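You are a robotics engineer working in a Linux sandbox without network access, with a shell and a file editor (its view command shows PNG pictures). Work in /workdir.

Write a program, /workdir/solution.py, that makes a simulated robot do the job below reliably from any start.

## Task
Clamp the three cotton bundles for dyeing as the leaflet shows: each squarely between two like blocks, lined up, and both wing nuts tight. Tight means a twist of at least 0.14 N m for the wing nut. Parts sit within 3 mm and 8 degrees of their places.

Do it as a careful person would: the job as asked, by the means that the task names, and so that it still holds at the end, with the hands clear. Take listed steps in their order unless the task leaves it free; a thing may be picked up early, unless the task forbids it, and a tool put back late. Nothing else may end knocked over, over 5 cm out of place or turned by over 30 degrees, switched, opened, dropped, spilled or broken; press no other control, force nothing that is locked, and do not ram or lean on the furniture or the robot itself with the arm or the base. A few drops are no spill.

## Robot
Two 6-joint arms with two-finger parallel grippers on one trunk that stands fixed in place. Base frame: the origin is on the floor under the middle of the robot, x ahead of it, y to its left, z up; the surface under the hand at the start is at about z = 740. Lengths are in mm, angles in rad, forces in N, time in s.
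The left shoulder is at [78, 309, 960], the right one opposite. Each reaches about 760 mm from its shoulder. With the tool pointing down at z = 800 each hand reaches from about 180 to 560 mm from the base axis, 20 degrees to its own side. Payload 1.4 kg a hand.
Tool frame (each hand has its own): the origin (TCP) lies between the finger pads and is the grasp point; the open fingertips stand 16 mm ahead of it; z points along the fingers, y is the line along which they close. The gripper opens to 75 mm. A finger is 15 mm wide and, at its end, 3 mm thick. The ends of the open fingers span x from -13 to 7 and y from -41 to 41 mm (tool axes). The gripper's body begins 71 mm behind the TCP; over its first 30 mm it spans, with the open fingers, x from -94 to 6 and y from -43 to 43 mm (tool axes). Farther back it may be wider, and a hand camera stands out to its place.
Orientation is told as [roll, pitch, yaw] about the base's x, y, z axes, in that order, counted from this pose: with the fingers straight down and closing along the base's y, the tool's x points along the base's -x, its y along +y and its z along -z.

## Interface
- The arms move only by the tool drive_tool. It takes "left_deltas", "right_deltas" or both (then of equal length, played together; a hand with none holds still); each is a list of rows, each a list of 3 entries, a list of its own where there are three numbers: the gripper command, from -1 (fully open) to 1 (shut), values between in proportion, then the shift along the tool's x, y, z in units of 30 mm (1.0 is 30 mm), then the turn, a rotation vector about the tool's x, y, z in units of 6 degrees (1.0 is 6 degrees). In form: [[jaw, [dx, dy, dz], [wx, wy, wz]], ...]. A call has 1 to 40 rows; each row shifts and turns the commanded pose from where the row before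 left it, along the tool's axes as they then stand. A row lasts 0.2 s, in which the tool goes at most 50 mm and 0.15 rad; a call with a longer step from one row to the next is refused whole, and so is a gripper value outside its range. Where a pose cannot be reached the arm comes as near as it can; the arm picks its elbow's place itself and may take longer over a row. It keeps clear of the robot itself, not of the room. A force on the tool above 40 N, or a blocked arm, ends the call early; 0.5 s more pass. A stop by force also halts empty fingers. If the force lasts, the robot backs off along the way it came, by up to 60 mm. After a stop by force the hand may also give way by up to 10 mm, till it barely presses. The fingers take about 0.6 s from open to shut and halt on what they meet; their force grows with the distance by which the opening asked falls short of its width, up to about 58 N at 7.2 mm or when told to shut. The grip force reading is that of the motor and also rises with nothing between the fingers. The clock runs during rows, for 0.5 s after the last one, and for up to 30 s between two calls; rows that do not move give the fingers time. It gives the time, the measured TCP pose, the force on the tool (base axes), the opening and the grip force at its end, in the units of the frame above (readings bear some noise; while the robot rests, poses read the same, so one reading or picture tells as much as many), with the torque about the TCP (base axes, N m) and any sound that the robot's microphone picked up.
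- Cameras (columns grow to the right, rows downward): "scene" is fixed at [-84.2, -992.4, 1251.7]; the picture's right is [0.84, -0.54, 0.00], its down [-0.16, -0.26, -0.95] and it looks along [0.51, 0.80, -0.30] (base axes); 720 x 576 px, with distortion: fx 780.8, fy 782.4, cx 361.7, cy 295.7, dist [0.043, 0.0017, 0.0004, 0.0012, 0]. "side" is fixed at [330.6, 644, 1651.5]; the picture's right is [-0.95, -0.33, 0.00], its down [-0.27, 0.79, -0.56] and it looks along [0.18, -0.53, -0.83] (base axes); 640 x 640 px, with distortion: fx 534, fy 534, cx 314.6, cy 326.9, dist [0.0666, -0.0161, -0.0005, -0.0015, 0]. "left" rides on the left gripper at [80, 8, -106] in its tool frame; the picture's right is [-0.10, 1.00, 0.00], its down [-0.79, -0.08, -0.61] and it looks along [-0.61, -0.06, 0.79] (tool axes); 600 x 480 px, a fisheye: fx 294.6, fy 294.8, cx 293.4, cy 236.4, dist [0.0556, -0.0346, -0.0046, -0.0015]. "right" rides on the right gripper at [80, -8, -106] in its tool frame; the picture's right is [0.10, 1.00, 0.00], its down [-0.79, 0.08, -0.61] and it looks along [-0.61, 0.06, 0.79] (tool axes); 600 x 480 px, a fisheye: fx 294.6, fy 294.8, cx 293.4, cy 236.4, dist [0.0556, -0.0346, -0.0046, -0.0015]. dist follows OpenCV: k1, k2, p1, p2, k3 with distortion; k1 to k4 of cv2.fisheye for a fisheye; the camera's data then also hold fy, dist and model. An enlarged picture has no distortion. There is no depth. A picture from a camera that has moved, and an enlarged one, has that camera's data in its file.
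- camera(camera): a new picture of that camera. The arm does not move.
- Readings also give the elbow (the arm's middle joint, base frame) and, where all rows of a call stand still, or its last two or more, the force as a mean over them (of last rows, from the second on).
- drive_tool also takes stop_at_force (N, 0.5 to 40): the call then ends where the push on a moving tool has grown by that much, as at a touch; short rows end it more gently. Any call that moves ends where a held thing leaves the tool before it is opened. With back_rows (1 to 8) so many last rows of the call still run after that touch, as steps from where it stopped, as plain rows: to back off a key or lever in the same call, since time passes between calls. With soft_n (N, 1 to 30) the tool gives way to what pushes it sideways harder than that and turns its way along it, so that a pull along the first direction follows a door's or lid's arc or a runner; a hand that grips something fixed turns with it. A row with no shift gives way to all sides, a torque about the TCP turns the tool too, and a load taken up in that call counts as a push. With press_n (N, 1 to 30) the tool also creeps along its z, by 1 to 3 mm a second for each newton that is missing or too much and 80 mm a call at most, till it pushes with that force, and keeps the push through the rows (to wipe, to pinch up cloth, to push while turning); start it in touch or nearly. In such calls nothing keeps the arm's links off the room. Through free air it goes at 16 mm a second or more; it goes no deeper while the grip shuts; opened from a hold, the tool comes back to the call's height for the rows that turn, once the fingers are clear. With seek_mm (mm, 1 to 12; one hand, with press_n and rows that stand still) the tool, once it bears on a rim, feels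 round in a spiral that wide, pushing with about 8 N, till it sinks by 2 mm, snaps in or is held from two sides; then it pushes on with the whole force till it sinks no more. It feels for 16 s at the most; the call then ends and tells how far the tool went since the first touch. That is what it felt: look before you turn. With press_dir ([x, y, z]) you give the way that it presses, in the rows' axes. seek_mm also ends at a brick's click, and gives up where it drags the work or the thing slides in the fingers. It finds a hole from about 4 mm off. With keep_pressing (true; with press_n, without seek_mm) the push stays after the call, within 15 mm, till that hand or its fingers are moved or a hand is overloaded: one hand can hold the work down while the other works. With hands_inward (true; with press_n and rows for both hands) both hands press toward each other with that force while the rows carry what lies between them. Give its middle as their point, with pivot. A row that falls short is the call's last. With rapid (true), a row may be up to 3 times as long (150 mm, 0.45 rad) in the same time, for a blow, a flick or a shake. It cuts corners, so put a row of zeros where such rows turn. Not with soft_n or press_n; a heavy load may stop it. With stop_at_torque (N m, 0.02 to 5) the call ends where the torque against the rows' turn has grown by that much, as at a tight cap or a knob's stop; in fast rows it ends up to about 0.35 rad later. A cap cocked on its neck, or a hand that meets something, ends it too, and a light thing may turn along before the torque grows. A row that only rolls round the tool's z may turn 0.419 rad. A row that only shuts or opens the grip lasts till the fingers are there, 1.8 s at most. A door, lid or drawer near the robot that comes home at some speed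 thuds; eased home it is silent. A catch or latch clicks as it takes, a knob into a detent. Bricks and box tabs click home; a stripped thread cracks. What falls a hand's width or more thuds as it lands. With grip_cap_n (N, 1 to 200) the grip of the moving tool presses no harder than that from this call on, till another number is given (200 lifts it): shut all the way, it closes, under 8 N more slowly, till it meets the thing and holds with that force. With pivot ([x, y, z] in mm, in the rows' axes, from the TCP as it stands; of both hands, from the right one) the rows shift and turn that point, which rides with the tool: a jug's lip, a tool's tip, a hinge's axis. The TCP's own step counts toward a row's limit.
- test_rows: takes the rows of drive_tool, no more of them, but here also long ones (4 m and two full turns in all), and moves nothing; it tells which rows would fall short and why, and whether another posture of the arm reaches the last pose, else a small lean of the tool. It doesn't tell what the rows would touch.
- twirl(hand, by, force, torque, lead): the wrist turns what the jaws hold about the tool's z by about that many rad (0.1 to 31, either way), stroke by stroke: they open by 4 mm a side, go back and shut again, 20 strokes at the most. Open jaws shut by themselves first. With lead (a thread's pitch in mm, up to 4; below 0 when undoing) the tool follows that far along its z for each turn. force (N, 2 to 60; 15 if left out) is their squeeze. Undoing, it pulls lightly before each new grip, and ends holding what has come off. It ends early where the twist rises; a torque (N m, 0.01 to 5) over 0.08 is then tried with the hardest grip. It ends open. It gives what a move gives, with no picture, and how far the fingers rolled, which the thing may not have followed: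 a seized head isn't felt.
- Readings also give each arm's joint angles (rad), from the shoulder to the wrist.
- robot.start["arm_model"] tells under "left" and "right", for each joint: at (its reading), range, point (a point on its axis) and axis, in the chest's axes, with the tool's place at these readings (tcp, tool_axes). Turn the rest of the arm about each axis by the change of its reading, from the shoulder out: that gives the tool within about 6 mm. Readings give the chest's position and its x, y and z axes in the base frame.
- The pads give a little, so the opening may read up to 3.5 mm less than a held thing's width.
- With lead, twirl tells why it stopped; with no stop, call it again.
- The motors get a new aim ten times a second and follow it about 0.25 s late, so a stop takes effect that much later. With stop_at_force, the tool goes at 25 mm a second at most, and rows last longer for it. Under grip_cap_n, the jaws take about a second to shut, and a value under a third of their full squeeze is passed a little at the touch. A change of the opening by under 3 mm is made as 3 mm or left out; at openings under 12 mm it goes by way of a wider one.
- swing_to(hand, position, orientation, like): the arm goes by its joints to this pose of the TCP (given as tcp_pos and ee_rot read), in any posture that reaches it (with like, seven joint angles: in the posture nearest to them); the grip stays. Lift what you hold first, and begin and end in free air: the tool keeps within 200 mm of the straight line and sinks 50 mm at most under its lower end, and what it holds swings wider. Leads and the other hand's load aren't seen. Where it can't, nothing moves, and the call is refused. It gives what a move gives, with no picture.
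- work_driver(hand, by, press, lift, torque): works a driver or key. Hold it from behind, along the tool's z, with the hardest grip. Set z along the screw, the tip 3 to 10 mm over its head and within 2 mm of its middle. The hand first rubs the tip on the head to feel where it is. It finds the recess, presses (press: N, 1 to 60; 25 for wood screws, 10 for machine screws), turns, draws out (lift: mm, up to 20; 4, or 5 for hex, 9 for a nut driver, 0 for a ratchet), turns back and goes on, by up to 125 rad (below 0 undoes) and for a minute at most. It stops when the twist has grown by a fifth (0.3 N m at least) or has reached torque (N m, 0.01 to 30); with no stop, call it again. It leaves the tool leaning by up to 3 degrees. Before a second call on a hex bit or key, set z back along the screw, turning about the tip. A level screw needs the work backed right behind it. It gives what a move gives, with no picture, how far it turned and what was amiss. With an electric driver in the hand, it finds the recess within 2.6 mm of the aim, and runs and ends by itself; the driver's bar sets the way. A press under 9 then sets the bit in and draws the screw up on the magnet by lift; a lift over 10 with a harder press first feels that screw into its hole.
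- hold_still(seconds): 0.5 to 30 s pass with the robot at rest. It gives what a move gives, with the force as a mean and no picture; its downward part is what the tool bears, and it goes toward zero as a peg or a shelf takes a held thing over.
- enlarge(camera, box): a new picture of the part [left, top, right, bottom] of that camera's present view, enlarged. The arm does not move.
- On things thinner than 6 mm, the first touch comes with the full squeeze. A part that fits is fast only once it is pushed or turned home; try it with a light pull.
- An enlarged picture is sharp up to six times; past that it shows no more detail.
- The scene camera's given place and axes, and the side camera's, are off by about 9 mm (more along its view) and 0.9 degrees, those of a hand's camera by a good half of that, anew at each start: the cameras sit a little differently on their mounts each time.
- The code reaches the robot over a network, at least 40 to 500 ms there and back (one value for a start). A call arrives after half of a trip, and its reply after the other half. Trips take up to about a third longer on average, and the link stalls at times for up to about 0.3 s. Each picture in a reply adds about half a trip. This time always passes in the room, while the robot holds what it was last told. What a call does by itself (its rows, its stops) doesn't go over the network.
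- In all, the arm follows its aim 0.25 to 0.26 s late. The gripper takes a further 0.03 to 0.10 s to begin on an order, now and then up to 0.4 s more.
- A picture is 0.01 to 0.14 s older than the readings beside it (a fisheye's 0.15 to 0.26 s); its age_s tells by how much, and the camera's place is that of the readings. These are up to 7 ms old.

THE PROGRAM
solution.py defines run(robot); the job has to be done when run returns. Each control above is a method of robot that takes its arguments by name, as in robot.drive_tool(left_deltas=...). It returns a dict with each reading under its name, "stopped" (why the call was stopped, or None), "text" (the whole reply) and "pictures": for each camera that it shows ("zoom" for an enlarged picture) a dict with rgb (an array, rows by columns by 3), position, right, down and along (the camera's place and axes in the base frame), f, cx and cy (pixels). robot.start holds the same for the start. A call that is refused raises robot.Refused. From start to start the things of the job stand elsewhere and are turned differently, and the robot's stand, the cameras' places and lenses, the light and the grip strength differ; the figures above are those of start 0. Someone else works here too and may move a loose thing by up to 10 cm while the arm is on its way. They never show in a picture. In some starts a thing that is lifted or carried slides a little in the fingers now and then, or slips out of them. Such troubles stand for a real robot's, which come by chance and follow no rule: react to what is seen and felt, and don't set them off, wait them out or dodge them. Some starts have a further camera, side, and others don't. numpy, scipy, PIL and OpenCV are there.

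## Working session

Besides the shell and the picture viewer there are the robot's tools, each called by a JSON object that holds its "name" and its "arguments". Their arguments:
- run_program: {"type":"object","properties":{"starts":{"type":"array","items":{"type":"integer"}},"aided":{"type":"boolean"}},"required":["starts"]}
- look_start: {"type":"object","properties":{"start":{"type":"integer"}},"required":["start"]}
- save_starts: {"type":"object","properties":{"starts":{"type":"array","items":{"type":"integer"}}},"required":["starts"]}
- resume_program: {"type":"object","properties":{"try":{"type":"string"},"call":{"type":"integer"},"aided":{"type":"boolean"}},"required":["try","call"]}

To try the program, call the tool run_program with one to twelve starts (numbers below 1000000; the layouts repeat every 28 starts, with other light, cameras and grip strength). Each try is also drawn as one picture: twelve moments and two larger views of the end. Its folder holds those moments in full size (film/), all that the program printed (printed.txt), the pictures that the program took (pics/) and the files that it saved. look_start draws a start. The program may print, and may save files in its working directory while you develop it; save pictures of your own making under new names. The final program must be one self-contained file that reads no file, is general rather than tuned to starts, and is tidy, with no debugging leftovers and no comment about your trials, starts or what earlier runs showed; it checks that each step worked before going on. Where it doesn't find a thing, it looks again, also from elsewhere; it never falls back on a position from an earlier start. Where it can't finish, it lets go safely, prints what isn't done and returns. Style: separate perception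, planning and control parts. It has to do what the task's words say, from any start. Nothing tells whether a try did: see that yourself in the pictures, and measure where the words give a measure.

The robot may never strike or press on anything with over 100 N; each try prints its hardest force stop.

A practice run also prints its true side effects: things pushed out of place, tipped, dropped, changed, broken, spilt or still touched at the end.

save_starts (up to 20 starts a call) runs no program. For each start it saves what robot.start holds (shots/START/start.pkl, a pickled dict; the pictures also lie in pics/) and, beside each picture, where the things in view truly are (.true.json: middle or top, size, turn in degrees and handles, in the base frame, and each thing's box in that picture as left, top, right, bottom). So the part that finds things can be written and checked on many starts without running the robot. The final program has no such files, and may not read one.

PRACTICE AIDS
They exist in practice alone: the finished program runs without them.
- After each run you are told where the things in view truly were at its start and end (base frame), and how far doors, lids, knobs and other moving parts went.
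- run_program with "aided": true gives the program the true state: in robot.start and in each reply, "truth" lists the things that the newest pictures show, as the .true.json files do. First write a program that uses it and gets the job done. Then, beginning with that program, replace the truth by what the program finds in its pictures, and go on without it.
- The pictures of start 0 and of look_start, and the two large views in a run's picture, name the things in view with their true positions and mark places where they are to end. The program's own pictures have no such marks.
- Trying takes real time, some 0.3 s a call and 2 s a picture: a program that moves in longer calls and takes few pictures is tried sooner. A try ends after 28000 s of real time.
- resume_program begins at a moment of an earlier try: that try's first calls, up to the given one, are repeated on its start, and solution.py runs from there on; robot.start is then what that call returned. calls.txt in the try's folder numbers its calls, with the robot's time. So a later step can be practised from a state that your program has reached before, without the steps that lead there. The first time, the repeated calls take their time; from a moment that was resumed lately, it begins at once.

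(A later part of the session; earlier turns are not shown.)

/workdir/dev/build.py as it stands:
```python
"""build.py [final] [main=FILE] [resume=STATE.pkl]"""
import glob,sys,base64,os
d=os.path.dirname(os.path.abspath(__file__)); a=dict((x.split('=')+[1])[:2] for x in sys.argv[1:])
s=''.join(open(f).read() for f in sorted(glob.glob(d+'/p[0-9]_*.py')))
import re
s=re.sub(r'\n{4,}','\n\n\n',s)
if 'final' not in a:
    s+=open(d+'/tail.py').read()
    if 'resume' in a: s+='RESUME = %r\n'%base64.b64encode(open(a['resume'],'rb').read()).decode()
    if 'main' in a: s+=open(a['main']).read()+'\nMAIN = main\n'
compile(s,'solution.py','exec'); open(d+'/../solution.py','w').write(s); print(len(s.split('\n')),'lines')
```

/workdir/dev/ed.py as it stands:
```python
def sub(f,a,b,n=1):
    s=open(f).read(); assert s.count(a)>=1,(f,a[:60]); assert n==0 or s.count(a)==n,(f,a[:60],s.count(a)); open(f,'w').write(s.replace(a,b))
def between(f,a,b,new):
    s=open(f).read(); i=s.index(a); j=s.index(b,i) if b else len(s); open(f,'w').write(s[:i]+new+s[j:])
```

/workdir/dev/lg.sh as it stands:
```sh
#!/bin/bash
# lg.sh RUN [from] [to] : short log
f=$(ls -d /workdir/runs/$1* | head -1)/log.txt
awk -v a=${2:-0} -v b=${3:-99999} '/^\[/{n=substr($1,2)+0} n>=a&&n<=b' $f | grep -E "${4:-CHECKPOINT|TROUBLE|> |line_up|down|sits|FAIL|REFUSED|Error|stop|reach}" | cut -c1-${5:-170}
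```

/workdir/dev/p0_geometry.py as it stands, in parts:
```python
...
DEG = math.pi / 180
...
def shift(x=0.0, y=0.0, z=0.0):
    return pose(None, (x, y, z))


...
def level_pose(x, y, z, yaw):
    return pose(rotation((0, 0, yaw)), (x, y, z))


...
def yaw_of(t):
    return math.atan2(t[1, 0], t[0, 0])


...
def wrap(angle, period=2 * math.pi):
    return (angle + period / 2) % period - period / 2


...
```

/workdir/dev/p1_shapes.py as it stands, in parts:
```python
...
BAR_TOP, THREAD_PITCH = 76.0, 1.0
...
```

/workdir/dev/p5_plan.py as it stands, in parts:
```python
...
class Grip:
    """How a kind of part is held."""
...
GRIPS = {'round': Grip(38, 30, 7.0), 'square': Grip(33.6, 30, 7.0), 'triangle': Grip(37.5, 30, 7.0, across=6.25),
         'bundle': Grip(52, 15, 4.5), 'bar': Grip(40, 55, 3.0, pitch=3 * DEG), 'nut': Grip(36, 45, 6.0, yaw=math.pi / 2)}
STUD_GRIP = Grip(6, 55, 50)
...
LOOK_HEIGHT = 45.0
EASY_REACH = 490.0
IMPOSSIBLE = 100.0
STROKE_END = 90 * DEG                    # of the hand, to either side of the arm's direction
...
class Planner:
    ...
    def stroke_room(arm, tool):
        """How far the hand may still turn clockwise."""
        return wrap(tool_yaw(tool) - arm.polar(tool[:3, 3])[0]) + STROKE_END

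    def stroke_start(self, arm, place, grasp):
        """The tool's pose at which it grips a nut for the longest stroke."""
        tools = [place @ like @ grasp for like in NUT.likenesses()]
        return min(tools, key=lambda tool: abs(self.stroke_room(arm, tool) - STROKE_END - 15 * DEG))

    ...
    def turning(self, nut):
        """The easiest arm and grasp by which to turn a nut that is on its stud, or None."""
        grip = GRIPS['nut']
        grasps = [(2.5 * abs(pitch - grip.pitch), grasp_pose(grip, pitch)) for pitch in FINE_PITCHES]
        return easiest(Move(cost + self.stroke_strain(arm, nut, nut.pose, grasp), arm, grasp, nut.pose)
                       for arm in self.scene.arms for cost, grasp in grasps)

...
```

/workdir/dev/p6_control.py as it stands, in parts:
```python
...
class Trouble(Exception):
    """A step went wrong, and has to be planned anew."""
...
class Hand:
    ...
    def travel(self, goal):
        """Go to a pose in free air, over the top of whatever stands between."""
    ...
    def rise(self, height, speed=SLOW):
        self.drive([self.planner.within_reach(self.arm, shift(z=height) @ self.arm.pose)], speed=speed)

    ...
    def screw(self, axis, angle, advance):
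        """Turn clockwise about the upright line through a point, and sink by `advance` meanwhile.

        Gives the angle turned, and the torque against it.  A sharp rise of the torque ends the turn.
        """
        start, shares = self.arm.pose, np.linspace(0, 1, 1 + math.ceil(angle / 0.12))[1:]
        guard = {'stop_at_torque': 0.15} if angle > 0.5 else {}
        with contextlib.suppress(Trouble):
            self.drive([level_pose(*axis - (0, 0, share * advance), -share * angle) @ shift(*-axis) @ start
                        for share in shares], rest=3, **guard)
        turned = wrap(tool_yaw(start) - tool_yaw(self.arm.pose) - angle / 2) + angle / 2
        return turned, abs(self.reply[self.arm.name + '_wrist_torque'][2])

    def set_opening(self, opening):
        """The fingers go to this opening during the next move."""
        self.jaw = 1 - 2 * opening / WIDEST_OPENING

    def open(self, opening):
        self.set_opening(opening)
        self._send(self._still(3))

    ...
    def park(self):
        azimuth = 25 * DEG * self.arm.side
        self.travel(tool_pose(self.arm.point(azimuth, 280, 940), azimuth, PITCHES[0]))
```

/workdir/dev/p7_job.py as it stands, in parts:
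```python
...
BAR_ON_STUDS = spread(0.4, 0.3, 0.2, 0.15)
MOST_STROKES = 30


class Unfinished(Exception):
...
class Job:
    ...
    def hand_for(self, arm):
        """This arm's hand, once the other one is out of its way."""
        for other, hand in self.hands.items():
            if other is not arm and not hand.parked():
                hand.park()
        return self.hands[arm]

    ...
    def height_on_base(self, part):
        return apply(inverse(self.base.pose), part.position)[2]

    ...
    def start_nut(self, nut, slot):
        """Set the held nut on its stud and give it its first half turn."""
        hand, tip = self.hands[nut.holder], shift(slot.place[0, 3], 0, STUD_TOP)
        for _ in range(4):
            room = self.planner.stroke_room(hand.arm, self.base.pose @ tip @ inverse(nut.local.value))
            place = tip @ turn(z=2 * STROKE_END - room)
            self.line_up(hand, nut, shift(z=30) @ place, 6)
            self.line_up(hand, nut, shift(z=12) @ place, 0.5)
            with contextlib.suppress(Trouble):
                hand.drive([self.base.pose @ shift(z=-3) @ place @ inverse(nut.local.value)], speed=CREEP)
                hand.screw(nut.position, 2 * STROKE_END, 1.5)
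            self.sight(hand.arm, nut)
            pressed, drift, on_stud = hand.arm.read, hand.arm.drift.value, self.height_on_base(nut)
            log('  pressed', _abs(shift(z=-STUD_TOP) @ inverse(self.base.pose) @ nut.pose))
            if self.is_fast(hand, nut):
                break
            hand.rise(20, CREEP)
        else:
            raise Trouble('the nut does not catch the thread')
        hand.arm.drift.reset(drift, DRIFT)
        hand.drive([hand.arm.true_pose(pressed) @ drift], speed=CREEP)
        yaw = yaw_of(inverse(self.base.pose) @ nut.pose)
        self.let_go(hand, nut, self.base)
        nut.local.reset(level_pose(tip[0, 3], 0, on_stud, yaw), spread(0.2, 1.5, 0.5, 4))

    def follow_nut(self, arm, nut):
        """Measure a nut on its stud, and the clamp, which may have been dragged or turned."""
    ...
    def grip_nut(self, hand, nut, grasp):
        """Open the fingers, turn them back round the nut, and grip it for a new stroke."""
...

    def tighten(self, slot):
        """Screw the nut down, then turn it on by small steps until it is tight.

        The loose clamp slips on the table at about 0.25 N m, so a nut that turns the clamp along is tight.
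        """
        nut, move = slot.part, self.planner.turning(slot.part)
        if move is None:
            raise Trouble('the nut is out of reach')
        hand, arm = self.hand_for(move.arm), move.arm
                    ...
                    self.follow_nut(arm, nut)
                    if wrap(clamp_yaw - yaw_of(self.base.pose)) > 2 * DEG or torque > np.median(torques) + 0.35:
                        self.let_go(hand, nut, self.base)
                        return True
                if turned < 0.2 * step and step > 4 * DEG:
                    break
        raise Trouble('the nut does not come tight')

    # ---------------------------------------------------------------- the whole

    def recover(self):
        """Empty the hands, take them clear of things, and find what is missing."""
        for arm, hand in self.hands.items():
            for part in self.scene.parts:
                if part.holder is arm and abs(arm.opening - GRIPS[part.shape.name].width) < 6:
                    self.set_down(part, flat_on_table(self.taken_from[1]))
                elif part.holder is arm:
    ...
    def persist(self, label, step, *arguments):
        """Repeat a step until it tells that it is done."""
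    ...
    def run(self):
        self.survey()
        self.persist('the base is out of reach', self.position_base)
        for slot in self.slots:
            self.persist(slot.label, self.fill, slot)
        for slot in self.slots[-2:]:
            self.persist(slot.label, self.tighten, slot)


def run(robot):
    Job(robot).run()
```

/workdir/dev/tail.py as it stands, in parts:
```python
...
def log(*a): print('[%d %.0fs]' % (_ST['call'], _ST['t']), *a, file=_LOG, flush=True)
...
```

```bash
cd /workdir/dev; grep -E "  nut |sound|heard|crack" ../runs/031_start5/log.txt | cut -c1-250 | sed 's/drive_tool left//' | head -70
```

```text
[618 1303s]   nut (-130.0 -0.0 76.2 yaw -138.9 tilt 0.0) base (346.0 122.3 741.3 yaw -114.7 tilt 0.5)
[621 1307s]   nut (-130.0 -0.0 76.2 yaw -138.3 tilt 0.0) base (346.2 122.5 741.3 yaw -114.6 tilt 0.5)
[624 1312s]   nut closed hand 17.3 [-2.5, -0.5, -0.4] [-0.08, -0.02, -0.04] 34.7 [65.0, -74.0, 21.0] 
[626 1314s]   nut pressed hand 16.9 [-0.3, -0.2, 14.0] [0.19, -0.02, 0.19] 34.7 [65.0, -74.0, 21.0] 01, 1.0]]
[628 1316s]   nut step hand 15.3 [-2.0, -0.3, 13.4] [0.0, -0.04, 0.5] 34.3 [65.0, -74.0, 21.0] 01, 1.0]]
[630 1318s]   nut step hand 11.4 [-3.4, 1.5, 12.0] [-0.23, -0.13, 0.47] 34.3 [65.0, -74.0, 21.0] 01, 1.0]]
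[632 1320s]   nut step hand 7.0 [-2.5, 0.0, 10.9] [-0.15, -0.05, 0.4] 34.3 [65.0, -74.0, 21.0] 01, 1.0]]
[634 1322s]   nut step hand 2.3 [-1.2, 0.1, 8.5] [-0.15, -0.04, 0.27] 33.9 [65.0, -74.0, 21.0] 01, 1.0]]
[636 1324s]   nut step hand -3.2 [-2.1, -0.1, 9.9] [-0.12, 0.01, 0.08] 33.1 [65.0, -74.0, 21.0] 01, 1.0]]
[638 1326s]   nut step hand -8.1 [-0.6, 1.0, 3.3] [-0.22, 0.05, 0.01] 2.3 [68.0, -8.0, 24.0] ]]|stopped in row 3 (left hand): the held thing left the tool; the commanded pose is now the measured one
[640 1328s]   nut step hand -11.6 [2.1, -0.3, 1.5] [-0.08, 0.2, 0.03] 2.3 [68.0, -12.0, 24.0] 
[642 1330s]   nut step hand -15.6 [1.5, -0.5, 0.1] [-0.04, 0.2, 0.07] 2.3 [68.0, -16.0, 24.0] 
[644 1332s]   nut step hand -19.8 [1.6, 0.3, 1.7] [-0.14, -0.11, 0.02] 2.3 [68.0, -20.0, 24.0] 
[646 1334s]   nut step hand -23.7 [-0.9, 1.3, -0.4] [-0.05, -0.01, 0.04] 2.3 [68.0, -24.0, 24.0] 
[648 1336s]   nut step hand -27.7 [-0.9, -0.2, 0.9] [-0.02, -0.01, 0.04] 2.3 [68.0, -28.0, 24.0] 
[650 1338s]   nut step hand -31.4 [-1.1, 0.1, -0.2] [-0.11, 0.01, 0.05] 2.3 [68.0, -31.0, 24.0] 
[652 1339s]   nut step hand -35.4 [-1.4, -0.7, 2.8] [0.01, 0.03, 0.05] 2.3 [68.0, -35.0, 24.0] ]]
[654 1341s]   nut step hand -39.7 [-1.4, -0.7, 1.0] [0.01, 0.02, 0.06] 2.3 [68.0, -40.0, 24.0] 
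```

```bash
cd /workdir/dev; export OMP_NUM_THREADS=1 OPENBLAS_NUM_THREADS=1; python - <<'E'
from ed import *
sub('p5_plan.py',"'nut': Grip(36, 45, 6.0,","'nut': Grip(36, 200, 6.0,")
sub('p5_plan.py',"EASY_REACH = 490.0","EASY_REACH = 475.0")
sub('p6_control.py',"return turned, abs(self.reply[self.arm.name + '_wrist_torque'][2])","return turned, self.reply[self.arm.name + '_wrist_torque'][2]")
sub('p7_job.py',"""                hand.screw(nut.position, 2 * STROKE_END, 1.5)
""","""                hand.screw(nut.position, 70 * DEG, 3.0)
                hand.screw(nut.position, 110 * DEG, 1.0)
""")
between('p7_job.py',"    def tighten(self, slot):","    # ---------------------------------------------------------------- the whole",'''    def turn_nut(self, hand, nut, torques):
        """One stroke, in smaller steps the nearer the nut is to tight; tells whether it came tight.

        The loose clamp slips on the table at about 0.25 N m, so a nut that turns the clamp along is tight too.
        """
        clamp_yaw, step = yaw_of(self.base.pose), math.pi
        while (room := self.planner.stroke_room(hand.arm, hand.arm.pose)) > 3 * DEG:
            bearing = bool(torques) and torques[-1] - np.median(torques) > 0.07
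            if self.height_on_base(nut) < BAR_TOP + 2 or step < math.pi:
                step = 3 * DEG if bearing else 12 * DEG
            angle = min(step, room)
            turned, torque = hand.screw(nut.position, angle, THREAD_PITCH * angle / (2 * math.pi) + 0.25 * bearing)
            if abs(hand.arm.opening - GRIPS['nut'].width) > 4:
                raise Trouble('the wings slipped out of the fingers')
            nut.local.value = nut.local.value @ level_pose(0, 0, -THREAD_PITCH * turned / (2 * math.pi), -turned)
            torques.append(torque)
            held_up = turned < angle - 4 * DEG
            if torque > 0.11 or held_up:
                self.follow_nut(hand.arm, nut)
                twist = torque - np.median(torques)
                log('  twist %.2f' % twist, 'along %.1f' % (wrap(clamp_yaw - yaw_of(self.base.pose)) / DEG))
                if self.height_on_base(nut) < BAR_TOP + 3 and (
                        twist > AMPLY_TIGHT or torque > TIGHT and wrap(clamp_yaw - yaw_of(self.base.pose)) > 2.5 * DEG):
                    return True
                if held_up and step < math.pi:
                    raise Trouble('the hand is held up')
                step = min(step, 12 * DEG) if held_up else step
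        return False

    def tighten(self, slot):
        """Screw the nut down stroke by stroke until it is tight."""
        nut, move = slot.part, self.planner.turning(slot.part)
        if move is None:
            raise Trouble('the nut is out of reach')
        hand, torques = self.hand_for(move.arm), [0.03]
        hand.set_opening(GRIPS['nut'].release)
        hand.travel(shift(z=30) @ self.planner.stroke_start(hand.arm, nut.pose, move.grasp))
        self.follow_nut(hand.arm, nut)
        for _ in range(MOST_STROKES):
            self.grip_nut(hand, nut, move.grasp)
            if self.turn_nut(hand, nut, torques):
                hand.open(GRIPS['nut'].release)
                hand.rise(LOOK_HEIGHT)
                return True
        raise Trouble('the nut does not come tight')

''')
sub('p7_job.py',"bearing = bool(torques) and torques[-1]","bearing = torques[-1]")
sub('p7_job.py',"MOST_STROKES = 30\n","MOST_STROKES = 30\nTIGHT, AMPLY_TIGHT = 0.14, 0.26          # N m\n")
sub('p7_job.py',"""            self.persist(slot.label, self.tighten, slot)
""","""            self.persist(slot.label, self.tighten, slot)
        for hand in self.hands.values():
            hand.park()
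""")
E
python build.py; python t_plan.py 2>&1 | tail -40 | cut -c1-200; cat t_plan.py
```

```text
2053 lines
0 miss [] edge 297 stretch 51 -> [-60  40] 0 [] left left | bundle:1 bundle:1 bundle:1 bar:9(622) nut:1 4s
1 miss [] edge 237 stretch 98 -> [-120   20] 0 ['bundle', 'bundle'] right right | square:1 triangle:1 square:1 triangle:1 bar:9(526) 6s
2 miss [] edge 310 stretch 83 -> [-80   0] -40 [] left left | bar:9(667) nut:1 3s
3 miss [] edge 271 stretch 34 -> [-60  20] 0 [] left left | square:1 bundle:1 bundle:1 bar:9(630) nut:1 4s
4 miss [] edge 330 stretch 52 -> [-60  20] -12 [] right left | bundle:9(707) bundle:1 bundle:1 bar:9(645) 3s
5 miss [] edge 205 stretch -88 left | 2s
6 miss [] edge 256 stretch -20 left | bundle:1 bundle:1 bar:9(574) nut:1 3s
7 miss [] edge 211 stretch -58 left | bundle:1 2s
8 miss [] edge 251 stretch 54 -> [-59   0] -24 [] right left | bar:9(598) 3s
9 miss [] edge 172 stretch -58 left | bundle:1 2s
10 miss [] edge 287 stretch 24 -> [-20 -20] -24 [] left left | round:1 square:1 bundle:1 bundle:1 bar:9(606) 5s
11 miss [] edge 192 stretch 32 -> [19 20] 40 [] left left | 3s
12 miss [] edge 179 stretch 105 -> [-100   20] -24 [] right left | bundle:1 bundle:1 bundle:1 nut:1 5s
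13 miss [] edge 198 stretch 26 -> [20 20] -12 [] left left | 3s
14 miss [] edge 241 stretch 46 -> [-60   0] -12 ['bundle'] left left | bar:9(595) 4s
15 miss [] edge 251 stretch 52 -> [-60  20] -12 [] right left | bar:9(563) nut:1 3s
16 miss [] edge 197 stretch -5 left | bundle:1 2s
17 miss [] edge 286 stretch 43 -> [-59   0] -11 [] left left | round:1 square:9(646) bundle:1 bundle:1 bundle:1 bar:9(606) 5s
18 miss [] edge 337 stretch 95 -> [-40  19] -39 [] right left | bundle:1 bundle:1 bundle:1 bar:9(578) 4s
19 miss [] edge 234 stretch 0 -> [-20   0] 0 [] left left | bar:9(652) nut:1 4s
20 miss [] edge 252 stretch 70 -> [-80  20] -40 [] right left | bar:9(603) 3s
21 miss [] edge 210 stretch -24 left | bundle:1 2s
22 miss [] edge 248 stretch -40 left | bundle:1 bundle:1 bar:9(553) 3s
23 miss [] edge 237 stretch 107 -> [-80  40] 40 [] left left | bundle:1 bar:9(420) 3s
24 miss [] edge 294 stretch 103 -> [ -19 -200] -40 ['bundle', 'bundle', 'nut'] left right | square:1 triangle:1 round:1 square:1 triangle:1 bundle:9(603) bar:9(647) 7s
25 miss [] edge 336 stretch 115 -> [-120   20] -12 ['round'] right left | square:9(654) bundle:1 bundle:1 bar:9(605) 5s
26 miss [] edge 241 stretch 16 -> [-20   0] 11 [] left left | bundle:1 3s
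27 miss [] edge 247 stretch 58 -> [-60  19] -12 ['bundle'] right left | bundle:1 bundle:1 bar:9(606) nut:1 5s
from lib import *
from layouts import truth,start
import time
class R: pass
def make(s):
    r=R(); r.start=start(s); sc=Scene(r); T=truth(s); P=[]
    for t in T:
        n=t['name']; k=[k for k in('round','square','triangle','bundle','bar','base','nut') if k in n]
        if not k: continue
        p=[p for p in sc.parts if p.shape.name==k[0] and not p.found][0]; p.put(None,true_pose(t),NUDGED); p.found=True
    # table outline from the start pictures
    for a in sc.arms:
        v=View(r.start['pictures'][a.name]); v.arm=a; sc._note_table(v)
    pts=np.array([p.position[:2] for p in sc.parts if p.found],np.float32)
    sc.table_outline=cv2.convexHull(np.vstack([sc.table_outline,pts+[40,0]]).astype(np.float32))[:,0]
    return sc,[t for t in T if 'leaflet' in t['name']]
if __name__=='__main__':
  for s in map(int,sys.argv[1:]) if sys.argv[1:] else range(28):
    t0=time.time(); sc,lf=make(s); pl=Planner(sc); b=sc.base; out=[s,'miss',[p.shape.name for p in sc.parts if not p.found],'edge',int(sc.table_outline[:,0].min())]
    a=pl.builder(); st=pl.stretch(a,b.pose); out+=['stretch',int(st)]
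    if st>0:
        path,way=pl.base_move()
        if path is None: print(*out,'NO BASE MOVE'); continue
        m=pl.stud_grasp(path); out+=['->',(path[-1]-b.pose)[:2,3].astype(int),int(wrap(yaw_of(path[-1])-yaw_of(b.pose))/DEG),[p.shape.name for p in way],m and m.arm.name]
        for p in way:
            m=pl.relay(p,min(sc.arms,key=lambda a:pl.stretch(a,path[-1])),[(BASE,q) for q in path])
            if m: p.put(None,m.goal,NUDGED)
            else: out+=['STUCK']
        b.put(None,path[-1],NUDGED); a=pl.builder()
    out+=[a.name,'|']
    for p in sc.parts:
        if p is b or not p.found: continue
        g=b.pose@(shift(*POCKETS[p.shape.name],12) if p.shape in BLOCKS else shift(0,0,28) if p.shape is BUNDLE else shift(z=64) if p.shape is BAR else shift(130,0,87)); n=0
        while n<3 and not pl.direct(p,g):
            m=pl.relay(p,a) if p.shape is not BAR else None
            if not m: n=9; break
            p.put(None,m.goal,NUDGED); n+=1
        if n: out.append(f'{p.shape.name}:{n}'+(f'({min(x.polar(p.position)[1] for x in sc.arms):.0f})' if n>2 else ''))
        p.found=False
    print(*out,'%.0fs'%(time.time()-t0),flush=True)
```

{"name": "run_program", "arguments": {"starts": [7,11,13,16], "aided": true}}

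```text
start 7: the program ran to its end; ended at 764 s after 421 calls; force stops 0; side effects: dc nut is still touched; picture: runs/032_start7/film.png
truly, at the start (base frame, mm): dye clamp base middle [445.0, 219.0, 784.0], turned 77.0 degrees; round resist block middle [299.0, 427.0, 748.0], turned -97.0 degrees; round resist block middle [449.0, 488.0, 748.0], turned -133.0 degrees; folded cotton bundle middle [539.0, -17.0, 750.0], turned -28.0 degrees; square resist block middle [270.0, 492.0, 748.0], turned -49.0 degrees; square resist block middle [501.0, 591.0, 748.0], turned 49.0 degrees; folded cotton bundle middle [450.0, -48.0, 750.0], turned -62.0 degrees; triangle resist block middle [421.0, 618.0, 748.0], turned -56.0 degrees; triangle resist block middle [364.0, 425.0, 748.0], turned -73.0 degrees; folded cotton bundle middle [438.0, -232.0, 750.0], turned -90.0 degrees; clamp bar middle [581.0, 341.0, 746.0], turned -93.0 degrees; wing nut middle [369.0, -64.0, 750.0], turned -64.0 degrees; wing nut middle [319.0, -66.0, 750.0], turned -71.0 degrees
truly, at the end (base frame, mm): dye clamp base middle [441.0, 187.0, 784.0], turned 84.0 degrees; round resist block middle [433.0, 112.0, 760.0], turned 131.0 degrees; round resist block middle [436.0, 115.0, 796.0], turned 167.0 degrees; folded cotton bundle middle [441.0, 192.0, 778.0], turned -99.0 degrees; square resist block middle [438.0, 193.0, 796.0], turned 171.0 degrees; square resist block middle [442.0, 188.0, 760.0], turned -6.0 degrees; folded cotton bundle middle [429.0, 117.0, 778.0], turned -96.0 degrees; triangle resist block middle [456.0, 268.0, 760.0], turned -36.0 degrees; triangle resist block middle [452.0, 267.0, 796.0], turned -37.0 degrees; folded cotton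 bundle middle [446.0, 263.0, 778.0], turned 173.0 degrees; clamp bar middle [441.0, 186.0, 810.0], turned -96.0 degrees; wing nut middle [369.0, -64.0, 750.0], turned -64.0 degrees; wing nut middle [429.0, 79.0, 869.0], turned -31.0 degrees; centre medallion middle [355.0, -665.0, 744.0], turned -90.0 degrees; dye clamp leaflet middle [759.0, 222.0, 873.0], turned -83.0 degrees; red fabric petal middle [301.0, -765.0, 746.0], turned -88.0 degrees
<run_path>.Unfinished: wing nut by the round blocks
calls 421 sim 763.0 cpu 98 missing []

start 11: the program ran to its end; ended at 1297 s after 657 calls; force stops 0; side effects: none; picture: runs/032_start11/film.png
truly, at the start (base frame, mm): dye clamp base middle [358.0, 109.0, 784.0], turned -22.0 degrees; round resist block middle [305.0, 344.0, 748.0], turned -114.0 degrees; round resist block middle [502.0, 472.0, 748.0], turned 134.0 degrees; folded cotton bundle middle [461.0, -37.0, 750.0], turned -70.0 degrees; square resist block middle [318.0, 488.0, 748.0], turned -67.0 degrees; square resist block middle [414.0, 598.0, 748.0], turned -84.0 degrees; folded cotton bundle middle [441.0, -164.0, 750.0], turned -125.0 degrees; triangle resist block middle [289.0, 558.0, 748.0], turned -27.0 degrees; triangle resist block middle [426.0, 452.0, 748.0], turned -94.0 degrees; folded cotton bundle middle [529.0, -280.0, 750.0], turned 150.0 degrees; clamp bar middle [565.0, 252.0, 746.0], turned -83.0 degrees; wing nut middle [390.0, -69.0, 750.0], turned -92.0 degrees; wing nut middle [330.0, -44.0, 750.0], turned 37.0 degrees
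truly, at the end (base frame, mm): dye clamp base middle [373.0, 157.0, 784.0], turned 15.0 degrees; round resist block middle [299.0, 138.0, 796.0], turned -163.0 degrees; round resist block middle [300.0, 136.0, 760.0], turned 126.0 degrees; folded cotton bundle middle [301.0, 136.0, 778.0], turned -75.0 degrees; square resist block middle [373.0, 155.0, 796.0], turned 105.0 degrees; square resist block middle [373.0, 157.0, 760.0], turned -165.0 degrees; folded cotton bundle middle [445.0, 176.0, 778.0], turned -165.0 degrees; triangle resist block middle [452.0, 172.0, 796.0], turned -104.0 degrees; triangle resist block middle [453.0, 171.0, 760.0], turned -105.0 degrees; folded cotton bundle middle [374.0, 156.0, 778.0], turned -165.0 degrees; clamp bar middle [374.0, 156.0, 810.0], turned -165.0 degrees; wing nut middle [499.0, 191.0, 826.0], turned -19.0 degrees; wing nut middle [248.0, 122.0, 826.0], turned 126.0 degrees; centre medallion middle [355.0, -665.0, 744.0], turned -90.0 degrees; red fabric petal middle [301.0, -765.0, 746.0], turned -88.0 degrees; blue fabric petal middle [406.0, -766.0, 746.0], turned -79.0 degrees
calls 657 sim 1297.4 cpu 149 missing []

start 13: the program ran to its end; ended at 688 s after 359 calls; force stops 3, the hardest at 44 N; side effects: dc bar is still touched; dc nut is still touched; picture: runs/032_start13/film.png
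truly, at the start (base frame, mm): dye clamp base middle [375.0, 284.0, 784.0], turned -44.0 degrees; round resist block middle [272.0, 473.0, 748.0], turned -65.0 degrees; round resist block middle [503.0, 486.0, 748.0], turned -96.0 degrees; folded cotton bundle middle [485.0, 108.0, 750.0], turned -81.0 degrees; square resist block middle [252.0, 574.0, 748.0], turned -6.0 degrees; square resist block middle [459.0, 661.0, 748.0], turned 91.0 degrees; folded cotton bundle middle [519.0, -19.0, 750.0], turned -88.0 degrees; triangle resist block middle [266.0, 639.0, 748.0], turned -74.0 degrees; triangle resist block middle [418.0, 520.0, 748.0], turned -104.0 degrees; folded cotton bundle middle [342.0, -165.0, 750.0], turned -61.0 degrees; clamp bar middle [572.0, 227.0, 746.0], turned -92.0 degrees; wing nut middle [331.0, 40.0, 750.0], turned 57.0 degrees; wing nut middle [392.0, -4.0, 750.0], turned -91.0 degrees
truly, at the end (base frame, mm): dye clamp base middle [428.0, 189.0, 784.0], turned 69.0 degrees; round resist block middle [402.0, 118.0, 796.0], turned 10.0 degrees; round resist block middle [400.0, 119.0, 760.0], turned -27.0 degrees; folded cotton bundle middle [400.0, 119.0, 778.0], turned -21.0 degrees; square resist block middle [428.0, 190.0, 760.0], turned 69.0 degrees; square resist block middle [428.0, 189.0, 796.0], turned -111.0 degrees; folded cotton bundle middle [454.0, 261.0, 778.0], turned -22.0 degrees; triangle resist block middle [463.0, 263.0, 760.0], turned -52.0 degrees; triangle resist block middle [464.0, 261.0, 796.0], turned -51.0 degrees; folded cotton bundle middle [428.0, 191.0, 778.0], turned 158.0 degrees; clamp bar middle [427.0, 190.0, 812.0], turned 69.0 degrees; wing nut middle [380.0, 68.0, 832.0], turned 61.0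 degrees; wing nut middle [392.0, -4.0, 750.0], turned -91.0 degrees; centre medallion middle [355.0, -565.0, 744.0], turned -90.0 degrees; red fabric petal middle [301.0, -665.0, 746.0], turned -88.0 degrees; blue fabric petal middle [406.0, -666.0, 746.0], turned -79.0 degrees
<run_path>.Unfinished: wing nut by the round blocks
calls 359 sim 687.5 cpu 91 missing []

start 16: the program ran to its end; ended at 639 s after 386 calls; force stops 1, the hardest at 40 N; side effects: dc nut is still touched; picture: runs/032_start16/film.png
truly, at the start (base frame, mm): dye clamp base middle [407.0, 151.0, 784.0], turned -75.0 degrees; round resist block middle [296.0, 253.0, 748.0], turned -99.0 degrees; round resist block middle [460.0, 444.0, 748.0], turned -107.0 degrees; folded cotton bundle middle [468.0, -59.0, 750.0], turned -38.0 degrees; square resist block middle [310.0, 347.0, 748.0], turned -100.0 degrees; square resist block middle [432.0, 558.0, 748.0], turned -124.0 degrees; folded cotton bundle middle [394.0, -169.0, 750.0], turned -118.0 degrees; triangle resist block middle [349.0, 481.0, 748.0], turned -73.0 degrees; triangle resist block middle [385.0, 371.0, 748.0], turned 3.0 degrees; folded cotton bundle middle [370.0, -302.0, 750.0], turned -113.0 degrees; clamp bar middle [575.0, 74.0, 746.0], turned 103.0 degrees; wing nut middle [318.0, -29.0, 750.0], turned -179.0 degrees; wing nut middle [307.0, -160.0, 750.0], turned -45.0 degrees
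truly, at the end (base frame, mm): dye clamp base middle [359.0, 14.0, 784.0], turned -94.0 degrees; round resist block middle [364.0, 90.0, 796.0], turned 0.0 degrees; round resist block middle [364.0, 91.0, 760.0], turned 171.0 degrees; folded cotton bundle middle [364.0, 91.0, 778.0], turned -95.0 degrees; square resist block middle [357.0, 14.0, 796.0], turned 175.0 degrees; square resist block middle [359.0, 14.0, 760.0], turned 175.0 degrees; folded cotton bundle middle [353.0, -62.0, 778.0], turned -94.0 degrees; triangle resist block middle [345.0, -66.0, 796.0], turned 146.0 degrees; triangle resist block middle [355.0, -61.0, 760.0], turned -94.0 degrees; folded cotton bundle middle [358.0, 15.0, 778.0], turned -94.0 degrees; clamp bar middle [359.0, 15.0, 810.0], turned 86.0 degrees; wing nut middle [368.0, 144.0, 832.0], turned 155.0 degrees; wing nut middle [349.0, -116.0, 832.0], turned -44.0 degrees
<run_path>.Unfinished: wing nut by the triangle blocks
calls 386 sim 639.1 cpu 94 missing []
```

```bash
cd /workdir/dev; for r in 032_start7 032_start13 032_start16; do echo == $r; ./lg.sh $r 0 9999 "TROUBLE|> (recover|slide|relay)|sits|pull|pressed|Error|stopped|CHECKPOINT fill (bar|wing)" 150 | head -60; done
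```

```text
== 032_start7
[42 84s]   sits lower round block (0.5 0.4 0.2|0.1 -0.2 -0.4)
[59 118s]   sits lower square block (-0.7 -0.2 0.5|-0.2 -0.1 -0.0)
[85 160s]   sits lower triangle block (0.2 -0.3 1.2|0.2 -0.2 -0.3)
[105 197s]   sits bundle on the round block (-0.0 -0.3 0.3|0.3 0.2 -0.2)
[123 229s]   sits bundle on the square block (-1.2 -2.4 1.1|0.4 -0.1 -0.2)
[150 271s]   sits bundle on the square block (-0.2 -0.4 0.2|-0.0 0.0 -0.2)
[150 271s] > relay bundle6 
[182 349s]   sits bundle on the triangle block (-0.5 -0.3 0.6|-0.3 0.6 0.4)
[208 389s]   sits upper round block (-1.4 0.3 -0.1|0.8 0.2 0.2)
[234 432s]   sits upper square block (0.3 -1.6 -0.3|0.5 -0.2 -0.3)
[260 470s]   sits upper triangle block (-0.1 0.2 -0.4|0.2 -0.8 0.1)
[260 470s] CHECKPOINT fill bar
[317 569s]   sits bar (0.9 -0.4 -0.2|-0.6 -0.0 -0.0)
[317 569s]   sits bar (0.0 0.0 0.0|0.0 0.0 0.0)
[317 569s] CHECKPOINT fill wing nut by the round blocks
[345 621s]   pressed (-129.9 0.5 -5.3 yaw -108.3 tilt 1.1)
[348 627s]   pull True (-129.3 -2.0 0.0 yaw -108.2 tilt 2.2)
[352 638s] TROUBLE in start_nut the base is not where it was
[352 638s] TROUBLE in fill the base is not where it was
[352 638s] > recover
[357 650s] CHECKPOINT fill wing nut by the round blocks
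[367 666s] TROUBLE in start_nut the base is not where it was
[367 666s] TROUBLE in fill the base is not where it was
[367 666s] > recover
[372 678s] CHECKPOINT fill wing nut by the round blocks
[382 693s] TROUBLE in start_nut the base is not where it was
[382 693s] TROUBLE in fill the base is not where it was
[382 693s] > recover
[387 706s] CHECKPOINT fill wing nut by the round blocks
[411 743s]   pressed (-131.0 -0.3 -5.8 yaw -112.7 tilt 1.1)
[414 748s]   pull True (-130.8 -2.2 5.3 yaw -113.1 tilt 1.5)
[421 763s] TROUBLE in start_nut the base is not where it was
[421 763s] TROUBLE in fill the base is not where it was
== 032_start13
[19 48s] > slide_base 
[44 102s]   sits lower round block (-0.7 -0.1 0.2|1.1 0.0 0.0)
[70 149s]   sits lower square block (-0.5 -0.1 0.3|-0.3 0.9 -0.7)
[96 194s]   sits lower triangle block (-0.4 0.5 1.2|-0.4 -1.1 0.3)
[125 243s]   sits bundle on the round block (-0.0 0.2 0.3|0.1 -0.0 -0.1)
[151 293s]   sits bundle on the square block (0.5 0.5 1.0|0.0 -0.4 -0.0)
[174 334s]   sits bundle on the triangle block (1.4 0.7 0.9|-0.2 0.8 -0.5)
[200 380s]   sits upper round block (0.2 2.4 0.2|0.2 -0.6 0.0)
[227 420s]   sits upper round block (0.3 0.9 -0.0|0.2 -0.6 0.1)
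[244 453s]   sits upper square block (0.6 0.1 -0.5|0.4 0.1 -0.2)
[270 496s]   sits upper triangle block (-0.4 1.1 -0.4|-1.0 0.3 -0.2)
[270 496s] CHECKPOINT fill bar
[321 594s]   sits bar (-0.5 -0.5 -0.0|-0.7 -0.1 0.1)
[321 594s]   sits bar (0.0 0.0 0.0|0.0 0.0 0.0)
[321 594s] CHECKPOINT fill wing nut by the round blocks
[349 654s]   pressed (-130.3 0.5 -4.5 yaw 77.6 tilt 0.8)
[352 659s]   pull True (-131.0 0.2 4.4 yaw 78.0 tilt 1.6)
[356 670s] TROUBLE in start_nut the base is not where it was
[356 670s] TROUBLE in fill the base is not where it was
[356 670s] > recover
[357 680s] drive_tool left 34  [373.0, 55.2, 842.5] F [-0.4, 1.4, 4.7] T [-0.13, 0.0, -0.03] w 33.8 54.8 stopped in row 32 (left hand): the force on t
[357 680s] TROUBLE in set_down stopped in row 32 (left hand): the force on the tool passed its limit at 44 N (the readings are from after the stop); t
[357 680s] TROUBLE in recover stopped in row 32 (left hand): the force on the tool passed its limit at 44 N (the readings are from after the stop); th
[357 680s] > recover
[358 684s] drive_tool left 10  [374.7, 56.1, 842.4] F [1.2, 0.9, 5.2] T [-0.18, 0.0, -0.06] w 33.8 54.6 stopped in row 9 (left hand): the force on the
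[358 684s] TROUBLE in set_down stopped in row 9 (left hand): the force on the tool passed its limit at 42 N (the readings are from after the stop); th
[358 684s] TROUBLE in recover stopped in row 9 (left hand): the force on the tool passed its limit at 42 N (the readings are from after the stop); the
[358 684s] > recover
[359 688s] drive_tool left 12  [378.0, 58.3, 842.6] F [3.73, 11.54, 38.02] T [-0.12, 0.03, 0.06] w 33.8 53.5 stopped in row 12 (left hand): the force 
[359 688s] TROUBLE in set_down stopped in row 12 (left hand): the force on the tool passed its limit at 44 N (the readings are from after the stop); t
[359 688s] TROUBLE in recover stopped in row 12 (left hand): the force on the tool passed its limit at 44 N (the readings are from after the stop); th
== 032_start16
[47 82s]   sits lower round block (-0.2 0.4 -0.0|1.2 0.1 -0.4)
[51 97s] TROUBLE in take the fingers missed the square
[51 97s] TROUBLE in fill the fingers missed the square
[51 97s] > recover
[54 100s] TROUBLE in take the square is not where it was
[54 100s] TROUBLE in fill the square is not where it was
[54 100s] > recover
[75 132s]   sits lower square block (0.5 -0.2 0.2|0.2 1.3 -0.5)
[98 167s]   sits lower triangle block (0.0 0.1 -0.0|0.7 -1.9 -0.2)
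[124 204s]   sits bundle on the round block (-0.2 -0.2 0.6|0.1 0.2 -0.2)
[151 247s]   sits bundle on the square block (0.2 -0.8 0.2|0.1 0.6 -0.1)
[171 278s]   sits bundle on the triangle block (-0.5 0.4 0.3|2.6 0.4 -0.7)
[199 324s]   sits upper round block (2.2 0.4 -0.1|-0.2 -0.8 -0.1)
[223 356s]   sits upper round block (-0.1 0.4 -0.1|-0.4 -0.4 0.2)
[240 385s]   sits upper square block (-0.0 0.7 -0.3|0.6 0.3 -0.5)
[266 423s]   sits upper triangle block (0.3 0.3 -0.2|1.2 -1.2 -0.2)
[266 423s] CHECKPOINT fill bar
[323 513s]   sits bar (-0.5 0.1 0.0|-0.7 -0.0 0.1)
[323 513s]   sits bar (0.0 0.0 0.0|0.0 0.0 0.0)
[323 513s] CHECKPOINT fill wing nut by the round blocks
[342 555s]   pressed (-128.8 -0.8 -6.2 yaw -109.4 tilt 0.8)
[345 559s]   pull True (-128.2 -1.0 -7.0 yaw -109.8 tilt 0.4)
[348 565s] CHECKPOINT fill wing nut by the triangle blocks
[376 612s]   pressed (129.0 -0.9 -4.9 yaw 117.5 tilt 1.0)
[379 616s]   pull True (129.2 -4.2 0.8 yaw 116.9 tilt 1.1)
[383 627s] TROUBLE in start_nut the base is not where it was
[383 627s] TROUBLE in fill the base is not where it was
[383 627s] > recover
[384 634s] TROUBLE in set_down the arm did not get there
[384 634s] TROUBLE in recover the arm did not get there
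[384 634s] > recover
[385 636s] drive_tool right 10  [343.6, -110.0, 850.4] F [-0.9, 1.7, 3.5] T [0.17, -0.01, 0.03] w 34.5 53.0 stopped in row 9 (right hand): the force o
[385 636s] TROUBLE in set_down stopped in row 9 (right hand): the force on the tool passed its limit at 40 N (the readings are from after the stop); t
[385 636s] TROUBLE in recover stopped in row 9 (right hand): the force on the tool passed its limit at 40 N (the readings are from after the stop); th
[385 636s] > recover
[386 639s] TROUBLE in set_down the arm did not get there
[386 639s] TROUBLE in recover the arm did not get there
```

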